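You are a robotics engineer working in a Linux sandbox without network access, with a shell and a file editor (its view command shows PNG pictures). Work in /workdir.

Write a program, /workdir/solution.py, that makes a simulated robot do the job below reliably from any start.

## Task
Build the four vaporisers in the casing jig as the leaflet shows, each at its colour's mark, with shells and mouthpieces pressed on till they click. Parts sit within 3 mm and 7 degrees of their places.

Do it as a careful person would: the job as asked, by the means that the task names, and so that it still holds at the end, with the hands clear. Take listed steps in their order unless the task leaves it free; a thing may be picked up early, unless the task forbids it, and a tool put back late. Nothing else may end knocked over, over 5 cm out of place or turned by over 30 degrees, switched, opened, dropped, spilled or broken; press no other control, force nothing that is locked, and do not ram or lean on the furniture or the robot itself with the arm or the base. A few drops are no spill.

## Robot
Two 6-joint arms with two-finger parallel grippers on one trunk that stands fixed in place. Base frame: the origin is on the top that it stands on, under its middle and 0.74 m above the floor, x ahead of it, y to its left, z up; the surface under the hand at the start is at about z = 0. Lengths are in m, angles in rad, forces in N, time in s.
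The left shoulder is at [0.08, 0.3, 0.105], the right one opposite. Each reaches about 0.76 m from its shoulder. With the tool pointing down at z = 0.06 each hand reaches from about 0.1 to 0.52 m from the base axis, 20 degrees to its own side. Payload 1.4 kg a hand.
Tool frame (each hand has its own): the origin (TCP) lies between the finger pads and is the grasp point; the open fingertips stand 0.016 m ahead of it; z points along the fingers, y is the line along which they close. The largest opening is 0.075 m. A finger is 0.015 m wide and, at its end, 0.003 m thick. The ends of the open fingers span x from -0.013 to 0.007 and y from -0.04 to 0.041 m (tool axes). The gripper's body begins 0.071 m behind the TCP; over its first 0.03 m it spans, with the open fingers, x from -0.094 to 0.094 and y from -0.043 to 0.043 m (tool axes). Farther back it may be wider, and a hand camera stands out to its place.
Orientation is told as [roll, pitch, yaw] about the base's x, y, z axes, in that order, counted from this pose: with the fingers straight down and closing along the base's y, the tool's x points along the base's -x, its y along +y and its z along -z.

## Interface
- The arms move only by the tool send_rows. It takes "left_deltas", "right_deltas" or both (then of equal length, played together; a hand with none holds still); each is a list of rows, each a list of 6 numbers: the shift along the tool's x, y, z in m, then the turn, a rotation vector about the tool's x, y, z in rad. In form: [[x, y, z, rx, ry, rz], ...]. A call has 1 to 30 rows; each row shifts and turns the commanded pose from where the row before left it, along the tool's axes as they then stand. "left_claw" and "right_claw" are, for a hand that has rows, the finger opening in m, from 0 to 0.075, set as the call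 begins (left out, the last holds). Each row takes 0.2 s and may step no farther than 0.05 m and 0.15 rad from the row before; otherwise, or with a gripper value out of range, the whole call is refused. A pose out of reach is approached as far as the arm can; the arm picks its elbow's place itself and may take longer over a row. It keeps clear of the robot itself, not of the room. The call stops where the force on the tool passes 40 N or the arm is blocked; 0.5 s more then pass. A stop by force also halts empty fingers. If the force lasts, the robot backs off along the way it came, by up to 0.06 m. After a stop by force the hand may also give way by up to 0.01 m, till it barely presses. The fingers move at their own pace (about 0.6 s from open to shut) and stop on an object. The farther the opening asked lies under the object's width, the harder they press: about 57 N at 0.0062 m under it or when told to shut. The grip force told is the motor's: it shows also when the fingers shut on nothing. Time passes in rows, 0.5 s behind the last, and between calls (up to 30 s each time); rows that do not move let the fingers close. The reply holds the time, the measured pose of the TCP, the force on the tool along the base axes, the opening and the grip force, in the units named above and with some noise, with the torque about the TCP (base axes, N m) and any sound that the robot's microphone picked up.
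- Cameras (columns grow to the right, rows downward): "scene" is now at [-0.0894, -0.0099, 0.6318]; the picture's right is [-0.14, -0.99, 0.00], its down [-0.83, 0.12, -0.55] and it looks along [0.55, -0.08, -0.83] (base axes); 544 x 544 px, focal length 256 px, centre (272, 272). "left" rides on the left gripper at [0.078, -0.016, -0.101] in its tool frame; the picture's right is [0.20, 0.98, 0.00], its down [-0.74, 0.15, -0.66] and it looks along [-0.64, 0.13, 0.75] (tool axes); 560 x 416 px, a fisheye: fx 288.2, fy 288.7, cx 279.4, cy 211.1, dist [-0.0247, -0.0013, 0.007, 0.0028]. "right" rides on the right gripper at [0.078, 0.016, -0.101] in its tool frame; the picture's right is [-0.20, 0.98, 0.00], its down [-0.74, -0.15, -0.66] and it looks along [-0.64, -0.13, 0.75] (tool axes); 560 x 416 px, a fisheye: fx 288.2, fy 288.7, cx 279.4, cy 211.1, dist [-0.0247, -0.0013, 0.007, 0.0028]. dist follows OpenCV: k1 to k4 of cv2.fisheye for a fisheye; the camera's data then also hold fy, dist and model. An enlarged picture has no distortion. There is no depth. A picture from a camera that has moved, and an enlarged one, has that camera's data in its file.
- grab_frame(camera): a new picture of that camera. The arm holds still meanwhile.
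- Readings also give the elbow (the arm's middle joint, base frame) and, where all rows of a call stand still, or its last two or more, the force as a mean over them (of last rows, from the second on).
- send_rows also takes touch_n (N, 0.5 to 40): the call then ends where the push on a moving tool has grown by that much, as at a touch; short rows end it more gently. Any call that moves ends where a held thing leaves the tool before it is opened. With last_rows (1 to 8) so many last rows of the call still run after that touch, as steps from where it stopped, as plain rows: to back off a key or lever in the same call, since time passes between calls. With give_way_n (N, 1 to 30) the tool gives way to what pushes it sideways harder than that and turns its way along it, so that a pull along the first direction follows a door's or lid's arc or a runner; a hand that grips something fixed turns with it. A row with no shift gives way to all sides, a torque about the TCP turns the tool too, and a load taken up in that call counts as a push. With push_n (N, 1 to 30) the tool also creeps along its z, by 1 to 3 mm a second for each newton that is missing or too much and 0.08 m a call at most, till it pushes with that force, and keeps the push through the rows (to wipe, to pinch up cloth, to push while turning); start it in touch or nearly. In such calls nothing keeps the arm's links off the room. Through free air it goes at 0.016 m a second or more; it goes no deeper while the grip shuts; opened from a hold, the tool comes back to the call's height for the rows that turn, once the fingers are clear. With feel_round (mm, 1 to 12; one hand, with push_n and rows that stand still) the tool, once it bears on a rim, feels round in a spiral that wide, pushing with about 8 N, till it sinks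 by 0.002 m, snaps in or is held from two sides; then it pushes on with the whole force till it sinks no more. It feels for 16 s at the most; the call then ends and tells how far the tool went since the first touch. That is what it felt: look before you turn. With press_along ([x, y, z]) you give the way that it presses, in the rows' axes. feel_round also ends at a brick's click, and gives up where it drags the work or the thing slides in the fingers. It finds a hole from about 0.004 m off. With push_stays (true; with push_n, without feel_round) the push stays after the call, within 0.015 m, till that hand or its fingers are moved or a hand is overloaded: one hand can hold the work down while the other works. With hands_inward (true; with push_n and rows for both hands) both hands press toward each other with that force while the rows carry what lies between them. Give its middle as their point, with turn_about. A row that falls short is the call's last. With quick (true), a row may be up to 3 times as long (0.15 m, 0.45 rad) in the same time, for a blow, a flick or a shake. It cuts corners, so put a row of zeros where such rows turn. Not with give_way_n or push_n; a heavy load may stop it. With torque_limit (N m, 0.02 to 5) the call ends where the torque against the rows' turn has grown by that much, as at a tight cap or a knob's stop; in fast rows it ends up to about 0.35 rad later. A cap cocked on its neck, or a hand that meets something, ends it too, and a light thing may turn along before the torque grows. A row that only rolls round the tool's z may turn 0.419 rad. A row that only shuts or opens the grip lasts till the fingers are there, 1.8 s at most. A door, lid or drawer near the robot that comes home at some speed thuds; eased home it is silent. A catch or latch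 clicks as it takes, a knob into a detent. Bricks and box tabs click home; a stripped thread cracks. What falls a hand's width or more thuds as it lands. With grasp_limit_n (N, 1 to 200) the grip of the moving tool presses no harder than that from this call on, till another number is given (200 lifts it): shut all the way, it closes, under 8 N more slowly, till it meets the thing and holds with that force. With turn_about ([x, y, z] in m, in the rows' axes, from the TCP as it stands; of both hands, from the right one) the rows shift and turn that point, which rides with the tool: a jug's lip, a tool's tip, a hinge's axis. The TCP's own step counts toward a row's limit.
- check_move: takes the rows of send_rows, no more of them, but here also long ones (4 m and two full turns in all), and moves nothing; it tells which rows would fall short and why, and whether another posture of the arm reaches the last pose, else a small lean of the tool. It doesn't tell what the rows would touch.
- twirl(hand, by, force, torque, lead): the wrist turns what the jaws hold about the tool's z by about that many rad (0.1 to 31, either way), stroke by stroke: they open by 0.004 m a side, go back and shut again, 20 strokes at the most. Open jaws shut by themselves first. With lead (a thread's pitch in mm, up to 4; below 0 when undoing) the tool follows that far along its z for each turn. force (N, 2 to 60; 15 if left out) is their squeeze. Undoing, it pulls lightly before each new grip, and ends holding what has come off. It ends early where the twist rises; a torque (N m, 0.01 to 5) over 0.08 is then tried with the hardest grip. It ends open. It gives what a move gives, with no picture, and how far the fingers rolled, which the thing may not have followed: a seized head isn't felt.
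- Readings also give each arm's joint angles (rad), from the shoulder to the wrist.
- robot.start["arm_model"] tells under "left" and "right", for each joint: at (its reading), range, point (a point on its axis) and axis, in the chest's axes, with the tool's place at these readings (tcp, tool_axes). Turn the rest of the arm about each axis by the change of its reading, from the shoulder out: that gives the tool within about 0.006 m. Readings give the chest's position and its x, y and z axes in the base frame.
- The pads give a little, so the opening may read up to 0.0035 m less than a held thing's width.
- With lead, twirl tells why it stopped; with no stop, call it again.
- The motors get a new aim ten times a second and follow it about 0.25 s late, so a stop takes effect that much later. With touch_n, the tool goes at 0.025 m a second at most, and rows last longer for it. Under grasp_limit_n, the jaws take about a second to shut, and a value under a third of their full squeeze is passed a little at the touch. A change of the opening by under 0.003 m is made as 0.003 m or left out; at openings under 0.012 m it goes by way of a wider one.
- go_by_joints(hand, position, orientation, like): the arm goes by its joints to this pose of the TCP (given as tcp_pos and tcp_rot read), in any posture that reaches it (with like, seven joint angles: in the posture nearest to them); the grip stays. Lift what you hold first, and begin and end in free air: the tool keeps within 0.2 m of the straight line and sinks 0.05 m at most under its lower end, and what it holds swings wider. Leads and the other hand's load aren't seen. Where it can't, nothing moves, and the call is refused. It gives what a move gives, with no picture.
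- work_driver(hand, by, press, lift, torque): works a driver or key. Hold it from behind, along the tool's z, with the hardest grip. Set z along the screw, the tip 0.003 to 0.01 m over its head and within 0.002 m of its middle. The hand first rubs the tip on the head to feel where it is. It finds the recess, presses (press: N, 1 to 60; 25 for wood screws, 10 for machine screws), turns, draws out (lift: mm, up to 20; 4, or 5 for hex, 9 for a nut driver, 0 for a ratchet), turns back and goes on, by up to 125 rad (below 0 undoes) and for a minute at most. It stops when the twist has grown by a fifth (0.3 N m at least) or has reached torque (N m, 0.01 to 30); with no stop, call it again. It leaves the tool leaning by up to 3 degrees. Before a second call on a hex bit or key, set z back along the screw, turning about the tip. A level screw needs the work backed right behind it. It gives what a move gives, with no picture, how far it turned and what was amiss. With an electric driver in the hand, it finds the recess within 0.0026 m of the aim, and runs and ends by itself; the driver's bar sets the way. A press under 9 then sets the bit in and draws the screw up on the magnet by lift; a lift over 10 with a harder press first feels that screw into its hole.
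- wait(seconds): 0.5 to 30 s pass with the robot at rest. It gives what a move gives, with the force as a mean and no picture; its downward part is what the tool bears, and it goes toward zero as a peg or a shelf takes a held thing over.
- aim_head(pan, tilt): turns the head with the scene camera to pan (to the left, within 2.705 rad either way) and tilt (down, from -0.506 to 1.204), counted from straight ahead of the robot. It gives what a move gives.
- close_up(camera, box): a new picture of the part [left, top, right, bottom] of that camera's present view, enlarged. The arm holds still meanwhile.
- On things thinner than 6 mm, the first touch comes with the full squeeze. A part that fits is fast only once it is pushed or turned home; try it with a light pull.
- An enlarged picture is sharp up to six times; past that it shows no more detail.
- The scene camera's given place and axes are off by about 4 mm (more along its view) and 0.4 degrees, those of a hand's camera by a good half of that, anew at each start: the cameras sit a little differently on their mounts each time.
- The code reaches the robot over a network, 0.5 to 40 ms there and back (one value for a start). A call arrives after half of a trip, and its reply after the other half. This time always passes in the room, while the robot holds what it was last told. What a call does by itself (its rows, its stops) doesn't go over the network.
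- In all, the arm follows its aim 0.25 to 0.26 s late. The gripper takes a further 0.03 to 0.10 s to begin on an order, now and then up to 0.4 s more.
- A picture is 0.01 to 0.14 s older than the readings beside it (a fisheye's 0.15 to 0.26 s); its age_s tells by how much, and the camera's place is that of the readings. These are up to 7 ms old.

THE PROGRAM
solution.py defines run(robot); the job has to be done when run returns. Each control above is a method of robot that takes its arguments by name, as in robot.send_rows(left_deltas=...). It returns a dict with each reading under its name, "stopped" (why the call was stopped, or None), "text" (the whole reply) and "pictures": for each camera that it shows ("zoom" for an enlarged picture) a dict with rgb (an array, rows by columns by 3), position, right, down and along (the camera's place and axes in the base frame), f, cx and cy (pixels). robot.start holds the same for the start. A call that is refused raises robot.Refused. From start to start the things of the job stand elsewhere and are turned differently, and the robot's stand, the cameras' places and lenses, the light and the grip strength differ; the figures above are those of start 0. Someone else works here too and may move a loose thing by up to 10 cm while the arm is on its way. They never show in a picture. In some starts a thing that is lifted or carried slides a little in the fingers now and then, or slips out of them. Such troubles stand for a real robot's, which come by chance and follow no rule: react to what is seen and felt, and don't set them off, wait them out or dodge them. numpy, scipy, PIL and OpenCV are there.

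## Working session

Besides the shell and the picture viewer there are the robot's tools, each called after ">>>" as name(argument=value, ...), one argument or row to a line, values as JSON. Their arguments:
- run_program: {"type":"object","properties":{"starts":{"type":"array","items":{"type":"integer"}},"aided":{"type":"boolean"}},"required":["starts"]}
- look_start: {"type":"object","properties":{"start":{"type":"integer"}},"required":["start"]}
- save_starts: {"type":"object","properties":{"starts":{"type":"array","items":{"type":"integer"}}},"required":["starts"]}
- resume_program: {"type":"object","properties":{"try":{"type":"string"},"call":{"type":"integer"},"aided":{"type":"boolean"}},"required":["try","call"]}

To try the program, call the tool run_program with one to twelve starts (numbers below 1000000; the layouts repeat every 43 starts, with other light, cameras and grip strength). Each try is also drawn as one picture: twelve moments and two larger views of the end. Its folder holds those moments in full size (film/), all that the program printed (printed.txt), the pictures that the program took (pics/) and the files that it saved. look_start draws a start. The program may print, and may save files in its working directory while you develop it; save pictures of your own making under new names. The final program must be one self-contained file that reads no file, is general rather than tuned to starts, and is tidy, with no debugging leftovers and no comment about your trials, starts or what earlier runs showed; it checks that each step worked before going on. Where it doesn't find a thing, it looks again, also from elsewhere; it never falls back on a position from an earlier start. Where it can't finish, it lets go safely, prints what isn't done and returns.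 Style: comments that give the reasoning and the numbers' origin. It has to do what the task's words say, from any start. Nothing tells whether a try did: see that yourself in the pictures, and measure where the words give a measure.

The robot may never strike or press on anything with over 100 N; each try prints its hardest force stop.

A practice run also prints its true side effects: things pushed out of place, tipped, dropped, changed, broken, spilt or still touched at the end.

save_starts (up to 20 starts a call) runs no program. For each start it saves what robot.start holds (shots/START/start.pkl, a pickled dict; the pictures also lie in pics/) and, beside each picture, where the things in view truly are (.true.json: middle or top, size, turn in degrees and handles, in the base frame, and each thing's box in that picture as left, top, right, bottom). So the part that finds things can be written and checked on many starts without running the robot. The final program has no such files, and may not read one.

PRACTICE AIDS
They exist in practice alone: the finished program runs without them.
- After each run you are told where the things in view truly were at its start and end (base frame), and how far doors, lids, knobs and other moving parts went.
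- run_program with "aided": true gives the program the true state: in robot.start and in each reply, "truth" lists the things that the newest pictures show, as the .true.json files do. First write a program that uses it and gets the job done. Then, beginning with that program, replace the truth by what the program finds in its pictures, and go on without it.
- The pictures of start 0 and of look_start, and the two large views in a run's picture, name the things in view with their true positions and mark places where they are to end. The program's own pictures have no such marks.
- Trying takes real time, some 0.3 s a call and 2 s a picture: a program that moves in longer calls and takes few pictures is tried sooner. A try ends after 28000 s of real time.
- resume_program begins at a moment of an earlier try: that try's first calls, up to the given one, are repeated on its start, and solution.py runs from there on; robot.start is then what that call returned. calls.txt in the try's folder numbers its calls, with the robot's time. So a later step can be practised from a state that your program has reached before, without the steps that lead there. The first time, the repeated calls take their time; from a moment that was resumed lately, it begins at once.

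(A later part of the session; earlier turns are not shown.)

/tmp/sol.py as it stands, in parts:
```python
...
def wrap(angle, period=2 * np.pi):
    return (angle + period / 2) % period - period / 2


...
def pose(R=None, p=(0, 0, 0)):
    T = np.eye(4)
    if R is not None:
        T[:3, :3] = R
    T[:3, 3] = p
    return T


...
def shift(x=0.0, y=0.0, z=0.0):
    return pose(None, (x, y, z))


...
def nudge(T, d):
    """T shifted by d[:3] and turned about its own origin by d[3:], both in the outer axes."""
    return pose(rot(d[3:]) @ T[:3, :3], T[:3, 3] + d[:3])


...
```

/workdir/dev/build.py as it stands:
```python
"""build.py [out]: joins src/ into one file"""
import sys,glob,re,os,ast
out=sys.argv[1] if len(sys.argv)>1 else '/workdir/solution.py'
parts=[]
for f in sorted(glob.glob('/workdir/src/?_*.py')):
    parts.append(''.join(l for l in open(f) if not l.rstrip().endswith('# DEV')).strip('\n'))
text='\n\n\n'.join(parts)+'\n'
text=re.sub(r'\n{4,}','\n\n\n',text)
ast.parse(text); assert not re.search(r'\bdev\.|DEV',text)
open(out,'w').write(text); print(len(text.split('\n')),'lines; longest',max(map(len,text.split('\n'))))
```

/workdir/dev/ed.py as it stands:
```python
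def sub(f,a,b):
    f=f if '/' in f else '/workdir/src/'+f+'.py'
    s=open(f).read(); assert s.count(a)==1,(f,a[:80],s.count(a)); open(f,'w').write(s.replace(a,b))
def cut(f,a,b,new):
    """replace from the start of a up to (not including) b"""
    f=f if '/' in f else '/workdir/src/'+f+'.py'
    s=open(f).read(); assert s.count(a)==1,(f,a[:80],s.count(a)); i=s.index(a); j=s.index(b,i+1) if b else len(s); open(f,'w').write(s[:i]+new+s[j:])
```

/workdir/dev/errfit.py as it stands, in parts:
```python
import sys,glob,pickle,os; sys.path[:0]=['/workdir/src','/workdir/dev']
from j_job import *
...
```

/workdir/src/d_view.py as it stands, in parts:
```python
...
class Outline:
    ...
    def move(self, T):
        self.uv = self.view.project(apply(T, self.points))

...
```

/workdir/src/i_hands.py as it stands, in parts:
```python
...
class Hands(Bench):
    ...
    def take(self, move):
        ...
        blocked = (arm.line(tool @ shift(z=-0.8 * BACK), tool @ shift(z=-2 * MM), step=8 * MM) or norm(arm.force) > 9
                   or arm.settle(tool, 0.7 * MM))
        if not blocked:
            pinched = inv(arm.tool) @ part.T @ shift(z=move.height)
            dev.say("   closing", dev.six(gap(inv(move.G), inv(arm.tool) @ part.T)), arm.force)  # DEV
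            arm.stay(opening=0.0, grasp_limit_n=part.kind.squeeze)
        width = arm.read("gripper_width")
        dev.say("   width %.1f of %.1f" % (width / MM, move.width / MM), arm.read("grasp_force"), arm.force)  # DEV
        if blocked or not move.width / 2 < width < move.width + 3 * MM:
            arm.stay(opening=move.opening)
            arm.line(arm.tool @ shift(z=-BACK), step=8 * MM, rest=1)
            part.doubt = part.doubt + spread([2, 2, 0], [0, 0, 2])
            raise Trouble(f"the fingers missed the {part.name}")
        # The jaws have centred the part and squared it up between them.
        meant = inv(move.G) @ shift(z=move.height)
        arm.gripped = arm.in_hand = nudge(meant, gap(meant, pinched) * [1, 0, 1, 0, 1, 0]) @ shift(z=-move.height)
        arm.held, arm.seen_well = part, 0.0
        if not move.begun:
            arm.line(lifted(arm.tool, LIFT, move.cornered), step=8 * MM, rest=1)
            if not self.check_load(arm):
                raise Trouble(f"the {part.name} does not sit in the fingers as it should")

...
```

```bash
cd /workdir; grep -vE "sink|press" runs/026_start11/dev.txt | cut -c1-200 | head -50
```

```text
   0   16 MOVE blue end cap left cost 6.6 width 39 height 8 lean 6 final
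 328   33    ? left hand would fall short: row 13, 14, 15 (row 13: the arm would meet the robot's body; short by 0.013 m and 0.087 rad; no clear posture reaches the last pose from here) 15
 328   49 MOVE blue end cap left cost 6.8 width 36 height 8 lean 30 via tilt 0 at [160. -95.]
 365   85    #1 blue end cap sup 0.80 n 227
 365   85    sharp 0.62 surprise 2.4 (0.3 0.6 -1.6)mm (0.3 1.0 -0.5)deg
 368   89    closing (-0.9 0.9 2.3)mm (-0.3 0.0 0.1)deg [-1.7  0.3  3.7]
 370   90    width 23.1 of 36.4 59.1 [-1.24 -0.35  2.39]
 372   93    still 0.34 0.21 1 moved 0.37 0.24 4 (-0.8 -6.2 7.3)mm (10.1 1.6 0.7)deg
 372   93    in hand (0.5 0.1 1.0)mm (-0.4 1.1 0.8)deg step (0.5 0.1 1.0)mm (-0.4 1.1 0.8)deg sharp 0.21
 372   93    #2 held sup 0.34 n 169
 372   93 TROUBLE the blue end cap does not sit in the fingers as it should
 372   98 REPLAN blue end cap left cost 2.3 width 36 height 8 lean 30 via tilt 0 at [415. 250.]
 394  127 TROUBLE no free way for the left arm
 394  133 REPLAN blue end cap left cost 2.3 width 36 height 8 lean 30 via tilt 0 at [415. 250.]
 394  156    carry 29 rows, top 262
 418  164    still 0.24 0.17 -2 moved 0.30 0.18 -1 (0.3 0.7 -1.7)mm (-2.3 -0.6 0.3)deg
 418  164    in hand (1.1 0.3 0.7)mm (0.2 0.5 -0.0)deg step (1.1 0.3 0.7)mm (0.2 0.5 -0.0)deg sharp 0.17
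 418  164    #3 held sup 0.24 n 172
 418  164    CK 164 over place blue end cap
 436  184    #4 blue end cap sup 0.32 n 227
 436  184    sharp 0.20 surprise 3.1 (-2.1 8.3 -0.4)mm (0.0 -0.1 -2.7)deg
 436  186    #5 scene; missing ['blue end cap']
 436  186 found blue end cap [415. 257.  12.] tilt 11 askew
 436  186    #6 scene; missing []
 436  188    #7 blue end cap sup 0.92 n 226
 436  188    sharp 0.75 surprise 2.3 (0.3 0.6 -4.1)mm (2.3 2.7 -0.7)deg
 443  198 jig support 0.9927260261658977
 443  198 rack 0.9308084074552395 (0.2 0.0 -0.1)mm (-0.0 -0.0 -0.0)deg
 443  198 leaflet 1.0 (5.4 4.6 -0.6)mm (-0.0 0.0 -0.0)deg
 443  198 lid 0.967479674796748 (0.3 1.5 0.1)mm (0.0 -0.0 -0.2)deg
 443  198    #8 scene; missing []
 443  198    CK 198 stock
 443  200 MOVE blue end cap left cost -0.0 width 24 height 8 lean 0 final
 449  205    #9 blue end cap sup 0.88 n 224
 449  205    sharp 0.71 surprise 2.9 (-0.3 -1.6 -1.0)mm (1.7 0.4 -0.2)deg
 452  207    closing (-0.3 -0.0 0.2)mm (-0.1 0.1 0.1)deg [-0.7  1.   0.4]
 453  208    width 22.7 of 24.0 58.9 [-1.35  0.27 -0.13]
 455  211    in hand (1.6 0.1 -0.1)mm (0.2 6.2 -0.6)deg step (1.6 0.1 -0.1)mm (0.2 6.2 -0.6)deg sharp 0.81
 455  211    #10 held sup 0.92 n 195
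 455  212 REPLAN blue end cap left cost 0.2 width 24 height 8 lean 6 final
 455  214    carry 11 rows, top 119
 459  218    CK 209 hover blue end cap
 459  220    jig (0.4 0.1 -0.2)mm (0.0 0.1 0.1)deg sd (0.0 0.1 0.3)mm (0.1 0.2 0.1)deg
 459  220    in hand (1.7 0.1 -0.3)mm (0.0 6.9 -0.4)deg step (0.2 0.1 -0.2)mm (-0.1 0.7 0.2)deg sharp 0.58
 459  220    #11 aim sup 1.00 n 289 sup 0.84 n 194
 461  223    jig (0.2 -0.1 0.0)mm (0.1 0.1 0.0)deg sd (0.0 0.1 0.2)mm (0.1 0.2 0.1)deg
 461  223    in hand (1.5 0.1 -0.1)mm (0.1 6.5 0.1)deg step (-0.1 0.1 -0.1)mm (-0.1 0.3 0.7)deg sharp 0.57
 461  223    #12 aim sup 0.99 n 279 sup 0.84 n 193
 464  227    peck 0 (-0.1 0.0 8.6)mm (-0.1 0.2 0.0)deg [-0.2 -0.6  0.3]
 469  233    lowered True lip 5.9 (-1.4 -0.7 0.5)mm (0.0 0.4 0.1)deg [-0.8  1.   5.1]
```

```bash
cd /workdir; export OMP_NUM_THREADS=1 OPENBLAS_NUM_THREADS=1; cat runs/02[12]_start*/dev.txt | grep -E " width [0-9.]+ of" | awk '{print $6, int($4-$6-0.5)}' | sort | uniq -c | awk '{printf "%s:%s x%s; ",$2,$3,$1}'; cat > /tmp/e.py <<'E'
import sys; sys.path[:0]=['/workdir/dev']
from ed import *
sub('i_hands','''        if blocked or not move.width / 2 < width < move.width + 3 * MM:''','''        slant = wrap(np.arctan2(move.G[1, 1], move.G[0, 1]), np.pi)
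        turned = 5 * DEG < abs(slant) < 85 * DEG and width < 0.75 * move.width
        if blocked or not move.width / (3 if turned else 2) < width < move.width + 3 * MM:''')
sub('i_hands','''        arm.gripped = arm.in_hand = nudge(meant, gap(meant, pinched) * [1, 0, 1, 0, 1, 0]) @ shift(z=-move.height)
        arm.held, arm.seen_well = part, 0.0
''','''        arm.gripped = nudge(meant, gap(meant, pinched) * [1, 0, 1, 0, 1, 0]) @ shift(z=-move.height)
        if turned:  # gripped at a slant, it has swung round till its flat sides lie on the pads
            arm.gripped, move.width = arm.gripped @ pose(rz(slant - np.sign(slant) * np.pi / 2)), width + MM
        arm.held, arm.in_hand, arm.seen_well = part, arm.gripped, 0.0
''')
E
python3 /tmp/e.py; cat > dev/cfg.py <<'E'
LIMIT=9000
DROPS={}
E
python3 dev/build.py; cp -r src hist/src_2110
```

```text
10.4:-1 x47; 15.5:-9 x1; 16.0:-3 x3; 16.0:-4 x6; 18.4:-1 x41; 18.4:13 x1; 19.5:2 x1; 24.0:-1 x70; 24.0:-2 x22; 31.6:-1 x22; 32.2:-5 x2; 32.2:-6 x3; 38.0:-1 x127; 38.0:-2 x21; 38.0:13 x2; 38.3:-3 x1; 38.9:-2 x2; 9.6:-10 x1; 9.6:-2 x10; 9.6:-3 x20; 9.6:-4 x17; 2661 lines; longest 137
```

>>> run_program(
  starts=[16,19],
)

```text
start 16: the program ran to its end; ended at 1488 s after 1050 calls; force stops 0; side effects: none; picture: runs/027_start16/film.png
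truly, at the start (base frame, m): red end cap middle [0.259, 0.191, 0.009], turned -86.0 degrees; padded core middle [0.49, -0.106, 0.04], turned -111.0 degrees; top seal middle [0.264, -0.344, 0.007], turned 119.0 degrees; yellow end cap middle [0.319, 0.201, 0.009], turned 170.0 degrees; padded core middle [0.235, -0.215, 0.04], turned 51.0 degrees; top seal middle [0.219, 0.062, 0.007], turned -51.0 degrees; blue end cap middle [0.157, 0.055, 0.009], turned -131.0 degrees; padded core middle [0.352, -0.017, 0.04], turned 114.0 degrees; top seal middle [0.358, 0.038, 0.007], turned 26.0 degrees; purple end cap middle [0.233, 0.262, 0.009], turned 177.0 degrees; padded core middle [0.309, -0.242, 0.04], turned 106.0 degrees; top seal middle [0.309, -0.188, 0.007], turned 60.0 degrees; red shell middle [0.409, 0.147, 0.012], turned -124.0 degrees; red mouthpiece middle [0.448, -0.213, 0.01], turned -163.0 degrees; yellow shell middle [0.311, 0.292, 0.012], turned 73.0 degrees; yellow mouthpiece middle [0.46, -0.283, 0.01], turned 148.0 degrees
truly, at the end (base frame, m): red end cap middle [0.303, 0.083, 0.015], turned -89.0 degrees; padded core middle [0.511, -0.056, 0.012], turned -1.0 degrees; top seal middle [0.303, 0.021, 0.087], turned -89.0 degrees; yellow end cap middle [0.303, 0.021, 0.015], turned 91.0 degrees; padded core middle [0.303, -0.041, 0.049], turned -92.0 degrees; top seal middle [0.219, 0.062, 0.007], turned -51.0 degrees; blue end cap middle [0.303, -0.041, 0.015], turned -91.0 degrees; padded core middle [0.303, 0.022, 0.049], turned -89.0 degrees; top seal middle [0.303, 0.083, 0.087], turned -90.0 degrees; purple end cap middle [0.303, -0.103, 0.015], turned 90.0 degrees; padded core middle [0.303, 0.084, 0.049], turned -90.0 degrees;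 top seal middle [0.303, -0.041, 0.087], turned 87.0 degrees; red shell middle [0.303, 0.083, 0.053], turned 90.0 degrees; red mouthpiece middle [0.303, 0.083, 0.1], turned -90.0 degrees; yellow shell middle [0.303, 0.021, 0.053], turned -89.0 degrees; yellow mouthpiece middle [0.303, 0.021, 0.1], turned -88.0 degrees
Looking again: no core that is still needed can be found.
Looking again: no core that is still needed can be found.
Looking again: no core that is still needed can be found.
Looking again: no core that is still needed can be found.
Not done: purple from its core on.

start 19: the program ran to its end; ended at 1350 s after 1023 calls; force stops 0; side effects: none; picture: runs/027_start19/film.png
truly, at the start (base frame, m): red end cap middle [0.141, -0.015, 0.009], turned 53.0 degrees; padded core middle [0.359, -0.204, 0.04], turned -23.0 degrees; top seal middle [0.171, -0.277, 0.007], turned 116.0 degrees; yellow end cap middle [0.173, -0.365, 0.009], turned -178.0 degrees; padded core middle [0.139, -0.466, 0.04], turned -134.0 degrees; top seal middle [0.252, -0.579, 0.007], turned 116.0 degrees; blue end cap middle [0.184, -0.097, 0.009], turned -120.0 degrees; padded core middle [0.481, -0.416, 0.04], turned -12.0 degrees; top seal middle [0.222, -0.285, 0.007], turned -171.0 degrees; purple end cap middle [0.193, -0.223, 0.009], turned 54.0 degrees; padded core middle [0.204, -0.19, 0.012], turned -89.0 degrees; top seal middle [0.29, -0.47, 0.007], turned 174.0 degrees; red shell middle [0.403, -0.125, 0.012], turned 62.0 degrees; red mouthpiece middle [0.4, -0.503, 0.01], turned -68.0 degrees; yellow shell middle [0.367, -0.02, 0.012], turned 117.0 degrees; yellow mouthpiece middle [0.401, -0.665, 0.01], turned -85.0 degrees
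truly, at the end (base frame, m): padded core middle [0.303, -0.218, 0.049], turned -91.0 degrees; top seal middle [0.303, -0.403, 0.087], turned -89.0 degrees; yellow end cap middle [0.303, -0.279, 0.015], turned -92.0 degrees; padded core middle [0.303, -0.341, 0.049], turned -90.0 degrees; padded core middle [0.303, -0.279, 0.049], turned -91.0 degrees; top seal middle [0.303, -0.279, 0.087], turned -92.0 degrees; purple end cap middle [0.303, -0.403, 0.015], turned 91.0 degrees; padded core middle [0.303, -0.402, 0.049], turned -89.0 degrees; top seal middle [0.303, -0.341, 0.087], turned 90.0 degrees; red shell middle [0.303, -0.217, 0.053], turned 89.0 degrees; red mouthpiece middle [0.303, -0.217, 0.1], turned -92.0 degrees; yellow shell middle [0.303, -0.279, 0.053], turned 88.0 degrees; yellow mouthpiece middle [0.303, -0.279, 0.1], turned -92.0 degrees; blue shell middle [0.303, -0.341, 0.053], turned -90.0 degrees; blue mouthpiece middle [0.303, -0.341, 0.1], turned -91.0 degrees; purple shell middle [0.303, -0.403, 0.053], turned 91.0 degrees
Looking again: the top seal is not where it was seen.
All four vaporisers are built.
```

```bash
cd /workdir; ls runs/027_start16 runs/027_start16/film; ls runs/027_start16/pics | wc -l; ls runs/027_start16/pics | sed -n 1,12p; grep -c . runs/027_start16/calls.txt
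```

```text
runs/027_start16:
calls.txt
film
film.png
pics
printed.txt
solution.py

runs/027_start16/film:
00_0s.png
01_69s.png
02_114s.png
03_194s.png
04_290s.png
05_420s.png
06_603s.png
07_769s.png
08_948s.png
09_1117s.png
10_1311s.png
11_1488s.png
572
000_left.json
000_left.png
000_right.json
000_right.png
000_scene.json
000_scene.png
001_zoom.json
001_zoom.png
003_zoom.json
003_zoom.png
007_scene.json
007_scene.png
1050
```

View /workdir/runs/027_start16/film.png

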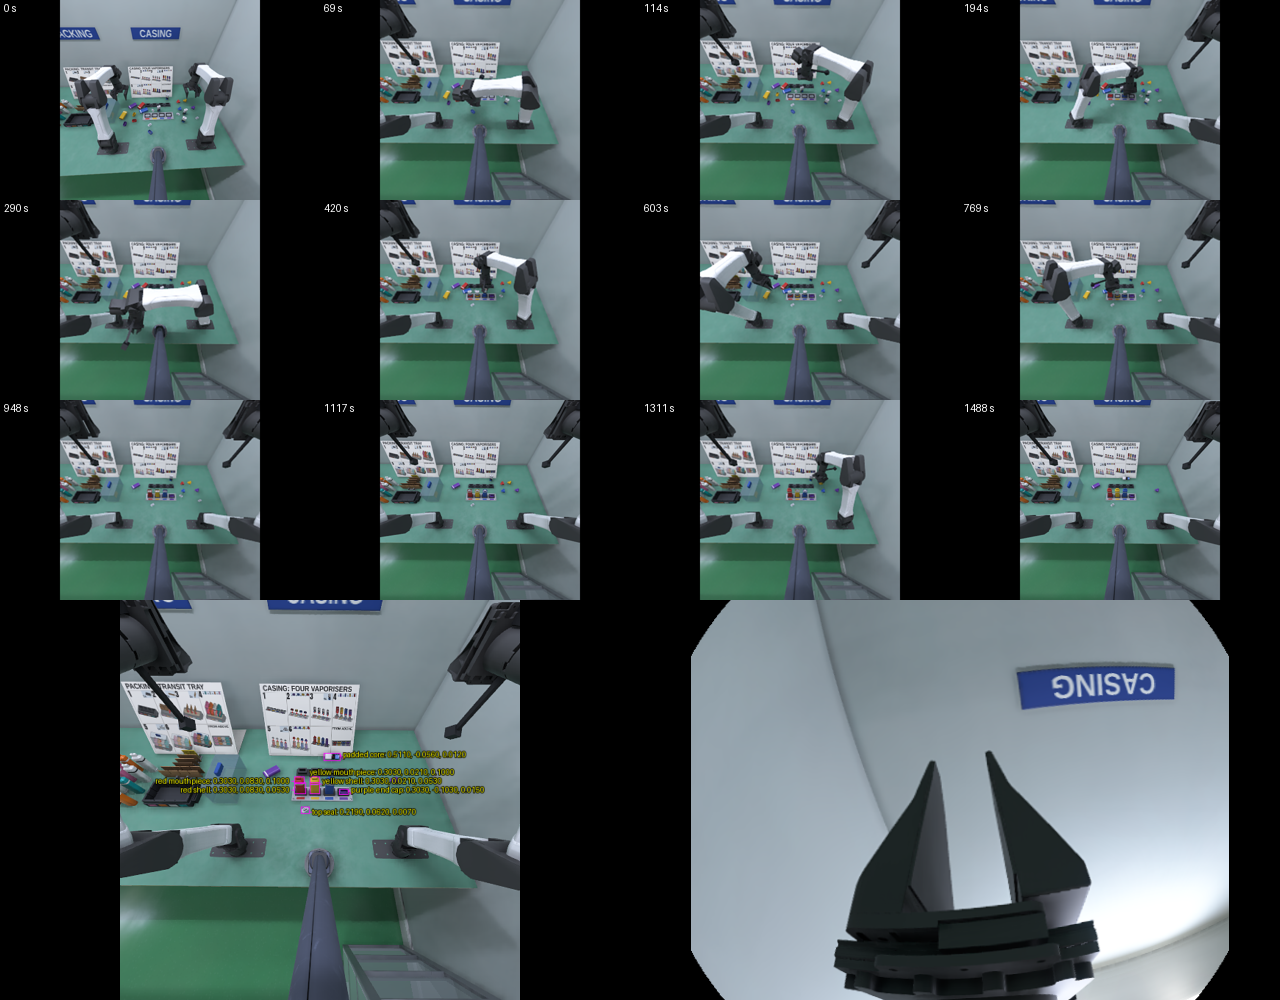

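```bash
cd /workdir; python3 - <<'E'
import cv2,glob,numpy as np
ims=[]
for f in sorted(glob.glob('runs/027_start16/film/*.png'))[:8]:
    im=cv2.imread(f); c=cv2.resize(im[110:230,250:400],None,fx=2.2,fy=2.2,interpolation=cv2.INTER_CUBIC); cv2.putText(c,f.split('/')[-1],(3,14),0,0.5,(0,0,255)); ims.append(c)
cv2.imwrite('/tmp/m.png',np.vstack([np.hstack(ims[:4]),np.hstack(ims[4:])]))
E
awk '{print $1,$2,$4}' runs/027_start16/calls.txt | sed -n 1,110p | tr '\n' ';'
```

```text
1 0.1 close_up;2 2.9 send_rows;3 2.9 close_up;4 6.0 send_rows;5 7.1 aim_head;6 7.2 grab_frame;7 7.3 close_up;8 7.4 close_up;9 7.4 close_up;10 7.5 close_up;11 7.5 close_up;12 7.6 close_up;13 7.6 close_up;14 7.7 close_up;15 29.3 check_move;16 32.2 send_rows;17 32.3 close_up;18 32.4 grab_frame;19 33.3 check_move;20 36.3 send_rows;21 36.3 close_up;22 36.4 close_up;23 37.4 check_move;24 42.8 send_rows;25 42.8 close_up;26 43.7 check_move;27 49.6 send_rows;28 49.7 close_up;29 50.4 check_move;30 53.5 send_rows;31 53.5 close_up;32 54.5 check_move;33 57.6 send_rows;34 57.7 check_move;35 61.2 send_rows;36 61.3 close_up;37 61.4 grab_frame;38 62.4 check_move;39 68.7 send_rows;40 68.7 close_up;41 68.9 close_up;42 69.9 check_move;43 76.4 send_rows;44 77.5 send_rows;45 77.6 close_up;46 78.5 check_move;47 81.8 send_rows;48 81.8 close_up;49 82.9 check_move;50 89.5 send_rows;51 90.6 send_rows;52 90.7 close_up;53 91.2 check_move;54 95.5 send_rows;55 95.5 close_up;56 97.0 check_move;57 99.8 send_rows;58 99.8 close_up;59 100.2 check_move;60 103.8 send_rows;61 103.8 close_up;62 113.8 check_move;63 116.2 send_rows;64 116.2 close_up;65 128.4 check_move;66 132.5 send_rows;67 132.6 close_up;68 138.8 check_move;69 141.4 send_rows;70 141.5 check_move;71 145.2 send_rows;72 145.3 close_up;73 146.9 send_rows;74 147.7 send_rows;75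 148.6 send_rows;76 150.2 send_rows;77 150.2 close_up;78 150.6 check_move;79 152.8 send_rows;80 152.8 close_up;81 154.1 send_rows;82 154.1 close_up;83 155.1 send_rows;84 155.8 send_rows;85 156.6 send_rows;86 157.3 send_rows;87 158.4 send_rows;88 159.4 send_rows;89 160.3 send_rows;90 161.3 send_rows;91 162.2 send_rows;92 163.2 send_rows;93 163.9 send_rows;94 164.9 send_rows;95 166.6 send_rows;96 166.7 close_up;97 172.2 check_move;98 174.6 send_rows;99 174.6 close_up;100 176.0 send_rows;101 176.8 send_rows;102 177.5 send_rows;103 178.5 send_rows;104 180.0 send_rows;105 180.1 close_up;106 180.3 check_move;107 182.9 send_rows;108 182.9 close_up;109 184.4 send_rows;110 184.4 close_up;
```

View /tmp/m.png

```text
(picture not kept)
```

```bash
cd /workdir; cat src/e_find.py
```

```text
from c_parts import *  # DEV
from d_view import *  # DEV


def find_jig(view):
    """The jig's pose from a picture of the bench, or None."""
    cell = 3 * MM
    x, y = np.meshgrid(np.arange(0.1, 0.5, cell), np.arange(-0.55, 0.55, cell), indexing="ij")
    uv = view.pixels(np.stack([x, y, np.full_like(x, 6 * MM)], -1))
    flat = paints_of(view.sample(uv)) * view.inside(uv)[..., None]
    best = (0, None)
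    for yaw in np.arange(-120, -59, 3) * DEG:
        score = 0
        for k, colour in enumerate(COLOURS):
            for paint, across, size in ((colour, -30, (3, 9)), (BLACK, 16, (2, 12)), (BLACK, -16, (2, 12))):
                d = rz(yaw) @ [(k - 1.5) * 62 * MM, across * MM, 0] / cell
                mean = cv2.blur(flat[..., paint], size[::-1])
                moved = cv2.warpAffine(mean, np.float32([[1, 0, -d[1]], [0, 1, -d[0]]]), mean.shape[::-1])
                score = score + moved * (1 if paint == colour else 0.25)
        at = np.unravel_index(score.argmax(), score.shape)
        best = max(best, (score[at], (x[at], y[at], yaw)), key=lambda b: b[0])
    if best[0] < 2.2:
        return None
    x, y, yaw = best[1]
    return pose(rz(yaw), (x, y, 0))


def locate(view, shape, guess, prior, others=(), slack=3 * MM, fine=True):
    """A Fit with poses and covariance in the world's frame; its result is in `world`."""
    back = inv(view.C)
    R = turn6(back[:3, :3])
    task = view, shape, back @ guess, R @ prior @ R.T, [(o.shape, back @ o.T) for o in others], slack
    fit = best_fit(*task) if fine else Fit(*task, fine=False)
    fit.world = view.C @ fit.T
    return fit


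def in_sight(lens, C, P, things, margin=4):
    """Which points a camera at pose C has in its picture, with none of the things before them."""
    back = inv(C)
    P = apply(back, P)
    rays, depth = unit(P), np.linalg.norm(P, axis=1)
    seen = lens.inside(lens.project(P), margin) & (P[:, 2] > 0.03)
    for thing in things:
        near = np.flatnonzero(seen & (np.linalg.norm(np.cross(rays, apply(back, thing.middle)), axis=1) < thing.shape.radius))
        if len(near):
            seen[near] = thing.shape.hit(back @ thing.T, rays[near])[0] > depth[near] - 2 * MM
    return seen


def facing(view, core, fit, others):
    """How well a fit has the core's battery on the right side. Turned by half, a core has much the
    same outline, but its blue is then wrong over 0.2 to 0.45 of the battery's area."""
    back, battery = inv(view.C), Shape([p for p in core.shape.pieces if p.paint == BLUE])
    P = apply(fit.T, battery.corners)
    uv = view.project(P)
    margin = 0.25 * np.ptp(uv, axis=0).max()
    grid = np.stack(np.meshgrid(*np.linspace(uv.min(0) - margin, uv.max(0) + margin, 50).T), -1)
    rays, free = view.rays(grid.reshape(-1, 2)), view.inside(grid).ravel()
    depth, piece = core.shape.hit(fit.T, rays)
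    drawn = np.isfinite(depth) & (core.shape.paints[piece] == BLUE)
    for other in others:
        behind = np.inf if BLUE in other.shape.paints else norm(P.mean(0))
        free &= other.shape.hit(back @ other.T, rays)[0] >= np.minimum(depth, behind)
    wrong = np.abs(paints_of(view.sample(grid))[..., BLUE].ravel() - drawn)[free].sum()
    return 0.5 * fit.sharpness - wrong / max(np.isfinite(battery.hit(fit.T, rays)[0]).sum(), 1)


def band_wrong(view, shell, T, others):
    """Whether a shell shows its colour where pose T has the white band, and less so near its other end."""
    coloured = []
    for z, unseen in ((BAND, 0.0), (LENGTH - BAND, 0.3)):
        corners = ring(z, *BODY)
        P = apply(T, along_edges(corners, np.roll(corners, 1, 0), 2 * MM)[0])
        uv = view.pixels(P[in_sight(view, view.C, P, others + [Thing(shell.name, shell.shape, T)])])
        coloured.append(paints_of(view.sample(uv[None]))[0, :, shell.paint].mean() if len(uv) > 7 else unseen)
    dev.say("   band %.2f %.2f" % tuple(coloured))  # DEV
    return coloured[0] > coloured[1] + 0.3


def shows_through(view, shape, fit, behind, others):
    """The share of a thing's edges that are seen although the fitted shape should hide them."""
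    back = inv(view.C)
    lines = Outline(view, behind.shape, back @ behind.T, [(t.shape, back @ t.T) for t in others if t is not behind], 900)
    if len(lines) == 0:
        return 0.0
    hidden = np.all([np.isfinite(shape.hit(fit.T, view.rays(lines.uv + k * lines.normal))[0]) for k in (-6, 6)], axis=0)
    return (lines.search(2)[1][hidden] > 0.35).sum() / max(hidden.sum(), 10)


def draw(canvas, view, shape, T, step, corner=(0, 0), label=None):
    """Paints a shape at world pose T into a picture shrunk `step` times, far pieces first."""
    M = inv(view.C) @ T
    eye = inv(M)[:3, 3]
    for piece in sorted(shape.pieces, key=lambda p: -(abs(eye[2] - np.clip(eye[2], *p.span))
                                                      + 0.01 * norm(eye - p.middle))):
        P = apply(M, piece.corners)
        if P[:, 2].min() > 0.01:
            uv = (view.project(P) + 0.5) / step - 0.5 - corner
            hull = cv2.convexHull(np.clip(uv * 16, -1e6, 1e6).astype(np.int32))
            cv2.fillConvexPoly(canvas, hull, int(piece.paint if label is None else label), cv2.LINE_8, 4)


def resting(shape, R, xy, floor=0.0):
    """The pose with turn R that has its middle over xy and its lowest corner on the floor."""
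    return pose(R, (*(xy - (R @ shape.centre)[:2]), floor - (shape.corners @ R[2]).min()))


class Search:
    """Looks for parts in a view, by what they would add to a drawing of the things known.

    Each patch of paint that the drawing lacks is compared with every way a missing part
    can lie. The best few are fitted to the edges, and the one that explains most is kept.
    `flat` things lie under parts; `screens` may hide them; `zone` tells where parts can be.
    With `askew`, parts may also lean on something, as they do after a fall.
    """

    SUITS = 2.45  # a part in plain view suits the picture by about 3.4, a false one by less than this

    def __init__(self, view, flat, screens, zone, distance, askew=False):
        self.view, self.flat, self.screens, self.zone, self.askew = view, list(flat), list(screens), zone, askew
        self.step = max(1, round(1.3 * MM * view.f[0] / distance))
        self.paints = view.paint_map(self.step)
        self.parts = []

    def floor(self, P):
        """What a part at P most likely stands on: the jig's plate or the bench."""
        x, y, _ = apply(inv(self.flat[0].T), P)
        return PLATE * MM * (JIG.low[0] < x < JIG.high[0] and JIG.low[1] < y < JIG.high[1])

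    def gains(self):
        """For each paint, what a pixel gains by being drawn in it instead of as it is."""
        view, size = self.view, self.paints.shape[:2]
        labels, front, blind = (np.zeros(size, np.uint8) for _ in range(3))
        for thing in self.flat + sorted(self.parts, key=lambda t: -norm(t.middle - view.C[:3, 3])):
            draw(labels, view, thing.shape, thing.T, self.step)
        for things, canvas in ((self.parts, front), (self.screens, blind)):
            for thing in things:
                draw(canvas, view, thing.shape, thing.T, self.step, label=1)
        now = np.take_along_axis(self.paints, labels[..., None], 2)
        gain = self.paints[..., :LIGHT] - now
        # Where a known part is drawn, a new one may as well lie behind it.
        gain[front > 0] = np.maximum(gain[front > 0], -0.15)
        gain[blind > 0] = np.minimum(gain[blind > 0], 0) * 0.3
        return gain

    def patches(self, gain, paint):
        """Box, area and place of each unexplained patch of a paint."""
        mask = cv2.morphologyEx((gain[..., paint] > 0.5).astype(np.uint8), cv2.MORPH_OPEN, np.ones((3, 3)))
        _, _, stats, centres = cv2.connectedComponentsWithStats(mask)
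        for (x, y, w, h, area), centre in zip(stats[1:], centres[1:]):
            P = self.view.on_plane((centre + 0.5) * self.step - 0.5, 15 * MM)
            pixel = norm(P - self.view.C[:3, 3]) * self.step / self.view.f[0]
            if 50 < area * (pixel / MM) ** 2 < 9000 and self.zone(P):
                yield (x, y, w, h), area, P

    def template(self, shape, T):
        """A small drawing of the shape, and where its corner lies."""
        uv = (self.view.pixels(apply(T, shape.corners)) + 0.5) / self.step - 0.5
        corner = np.floor(uv.min(0)).astype(int) - 3
        size = np.minimum(np.ceil(uv.max(0)).astype(int) + 4 - corner, 400)
        canvas = np.zeros(size[::-1], np.uint8)
        draw(canvas, self.view, shape, T, self.step, corner)
        return canvas, corner

    @staticmethod
    def window(gain, corner, size):
        out = np.zeros((size[1], size[0], gain.shape[2]), np.float32)
        low, high = np.maximum(corner, 0), np.minimum(corner + size, gain.shape[1::-1])
        if (high > low).all():
            (a, b), (c, d) = low - corner, high - corner
            out[b:d, a:c] = gain[low[1]:high[1], low[0]:high[0]]
        return out

    def scores(self, gain, part, canvas, low, size):
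        """The gain of a drawing at each place in a window, less the same paint just outside it."""
        area = self.window(gain, low, size)
        rim = cv2.dilate((canvas > 0).astype(np.uint8), np.ones((5, 5))) > (canvas > 0)
        layers = [(np.maximum(area[..., part.paint], 0), -0.6 * rim)]
        layers += [(area[..., p], canvas == p) for p in set(part.shape.paints)]
        return sum(cv2.matchTemplate(np.ascontiguousarray(a), b.astype(np.float32), cv2.TM_CCORR) for a, b in layers)

    def guesses(self, gain, part, box, area):
        """The best place and heading for each way the part can lie on a patch."""
        view, shape = self.view, part.shape
        centre = (np.array(box[:2]) + np.array(box[2:]) / 2) * self.step
        leans = [rx(0)] + [turn(a * DEG) for turn in (rx, ry) for a in (22, -22) if self.askew and part.kind is not CORE]
        for lean, (rest, usual) in itertools.product(leans, part.kind.rests):
            rest = lean @ rest
            half = part.kind.symmetric and abs(rest[2, 2]) > 0.99
            height = resting(shape, rest, np.zeros(2))[2, 3] + (rest @ shape.centre)[2]
            floor = self.floor(view.on_plane(centre, height))
            height += floor
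            xy = view.on_plane(centre, height)[:2]
            found = []
            for yaw in np.arange(0, 180 if half else 360, 15) * DEG:
                T = resting(shape, rz(yaw) @ rest, xy, floor)
                canvas, corner = self.template(shape, T)
                if (canvas == part.paint).sum() > 5 * area:
                    continue
                v, u = np.nonzero(canvas == part.paint)
                if len(u) == 0:
                    continue
                # Slide it so that its main paint covers the patch, or any piece of a larger one.
                play = np.abs(np.array(box[2:]) - (np.ptp(u), np.ptp(v))) // 2 + 4
                low = np.array(box[:2]) + np.array(box[2:]) // 2 - ((u.min() + u.max()) // 2, (v.min() + v.max()) // 2) - play
                scores = self.scores(gain, part, canvas, low, 2 * play + canvas.shape[::-1])
                _, score, _, at = cv2.minMaxLoc(scores)
                moved = view.on_plane(centre + (low + at - corner) * self.step, height)[:2]
                found.append((score * (0.9 + 0.1 * usual), yaw, usual, resting(shape, rz(yaw) @ rest, moved, floor)))
            found.sort(key=lambda f: -f[0])
            other = [f for f in found if abs(wrap(f[1] - found[0][1], np.pi if half else 2 * np.pi)) > 50 * DEG]
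            for score, _, usual, T in found[:1] + other[:1]:
                yield score, part, usual, T

    def shading(self, shape, T, canvas, corner):
        """Correlation of the picture's lightness with the rule that tops are light and hollows dark."""
        v, u = np.nonzero(canvas)
        uv = np.stack([u, v], 1) + corner
        uv = uv[((uv >= 0) & (uv < self.paints.shape[1::-1])).all(1)][::max(1, len(uv) // 400)]
        rays = self.view.rays((uv + 0.5) * self.step - 0.5)
        M = inv(self.view.C) @ T
        depth, piece = shape.hit(M, rays)
        use = np.isfinite(depth) & (shape.paints[piece] == shape.paints[0])
        if use.sum() < 20:
            return 0.0
        P = apply(inv(M), rays[use] * depth[use, None])
        normals = np.stack([shape.distance(P + 1e-5 * e) - shape.distance(P - 1e-5 * e) for e in np.eye(3)], 1)
        model = np.where([shape.pieces[i].dark for i in piece[use]], -0.6, unit(normals) @ T[2, :3])
        light = self.paints[uv[use, 1], uv[use, 0], LIGHT]
        model, light = model - model.mean(), light - light.mean()
        return float(model @ light / np.sqrt((model @ model + 0.02 * len(P)) * (light @ light + 0.005 * len(P))))

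    def judge(self, gain, part, usual, T):
        """Fits a guess to the edges. Returns how likely it is beside other readings, how well it
        suits the picture, and its pose."""
        near = [t for t in self.flat + self.parts + self.screens
                if t in self.screens or norm(t.middle - T[:3, 3]) < t.shape.radius + 0.15]
        loose = 10 if self.askew else 7 if part.kind is CORE and T[2, 2] < 0.9 else 0.7
        prior = spread([4, 4, loose * 0.6], [loose, loose, 10])
        if self.askew:  # it may lie on top of something, and so be nearer than it was thought
            sight = np.r_[unit(T[:3, 3] - self.view.C[:3, 3]) * 8 * MM, 0, 0, 0]
            prior += np.outer(sight, sight)
        fit = locate(self.view, part.shape, T, prior, near, 4 * MM, fine=False)
        canvas, corner = self.template(part.shape, fit.world)
        size = np.array(canvas.shape[::-1])
        score = float(self.scores(gain, part, canvas, corner, size)[0, 0])
        if score < 0.2 * max((canvas > 0).sum(), 10) or not self.zone(apply(fit.world, part.shape.centre)):
            return -np.inf, 0.0, T
        lowest = apply(fit.world, part.shape.corners)[:, 2].min()
        if lowest < 0:  # it only seems smaller than it is
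            sight = fit.world[:3, 3] - self.view.C[:3, 3]
            fit.world = shift(*sight * -lowest / min(sight[2], -0.05)) @ fit.world
        match = np.take_along_axis(self.window(self.paints, corner, size), canvas[..., None], 2)[canvas > 0].mean()
        back = inv(self.view.C)
        lines = Outline(self.view, part.shape, fit.T, [(t.shape, back @ t.T) for t in near], 150, plain=True)
        creases = lines.search(1)[1][lines.sign == 0] if len(lines) else []
        suits = (match + fit.support + (np.mean(creases) if len(creases) > 8 else 0.4)
                 + self.shading(part.shape, fit.world, canvas, corner))
        if 1.9 < suits < self.SUITS:  # odd light spoils paint and shading, but no false part has such sharp edges
            fine = locate(self.view, part.shape, fit.world, spread(2, 2), near, 2 * MM)
            suits += 0.55 * (fine.sharpness > 0.5 and fine.evidence > 40)
        self.last = np.round([match, fit.support, np.mean(creases) if len(creases) > 8 else 0.4, suits], 2)  # DEV
        area = score * (self.step * norm(fit.T[:3, 3]) / self.view.f[0] / MM) ** 2
        return np.log(area) + suits + 0.5 * fit.sharpness + 0.7 * usual, suits, fit.world

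    def run(self, missing, known=()):
        """Gives each missing part that is seen its pose; returns those parts."""
        self.parts, missing, readings, found = list(known), list(missing), {}, []
        while missing:
            gain, options = self.gains(), []
            for paint in {part.paint for part in missing}:
                kinds = {p.kind: p for p in missing if p.paint == paint}
                for box, area, _ in self.patches(gain, paint):
                    key = (paint, *box, area)
                    if key not in readings:
                        guesses = sorted((g for p in kinds.values() for g in self.guesses(gain, p, box, area)),
                                         key=lambda g: -g[0])
                        readings[key] = [(*self.judge(gain, *g[1:]), g[1].kind) for g in guesses[:8]
                                         if g[0] > max(0.62 * guesses[0][0], 0.2 * area)]
                    options += [(likely, T, kinds[kind], key) for likely, suits, T, kind in readings[key]
                                if kind in kinds and suits > self.SUITS]
            if not options:
                break
            _, T, part, key = max(options, key=lambda option: option[0])
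            loose = self.askew or abs(T[2, 2]) < 0.9  # on a rounded side it can rest at many angles
            part.T, part.doubt = T, spread([2.5, 2.5, 2], 5) if loose else spread([2.5, 2.5, 0.7], [1, 1, 5])
            readings[key] = []
            missing.remove(part)
            self.parts.append(part)
            found.append(part)
            # Readings of other patches that this part has just explained are void.
            for key, old in list(readings.items()):
                if any(norm(apply(r[2], r[3].centre) - part.middle) < 0.06 for r in old):
                    del readings[key]
        return found
```

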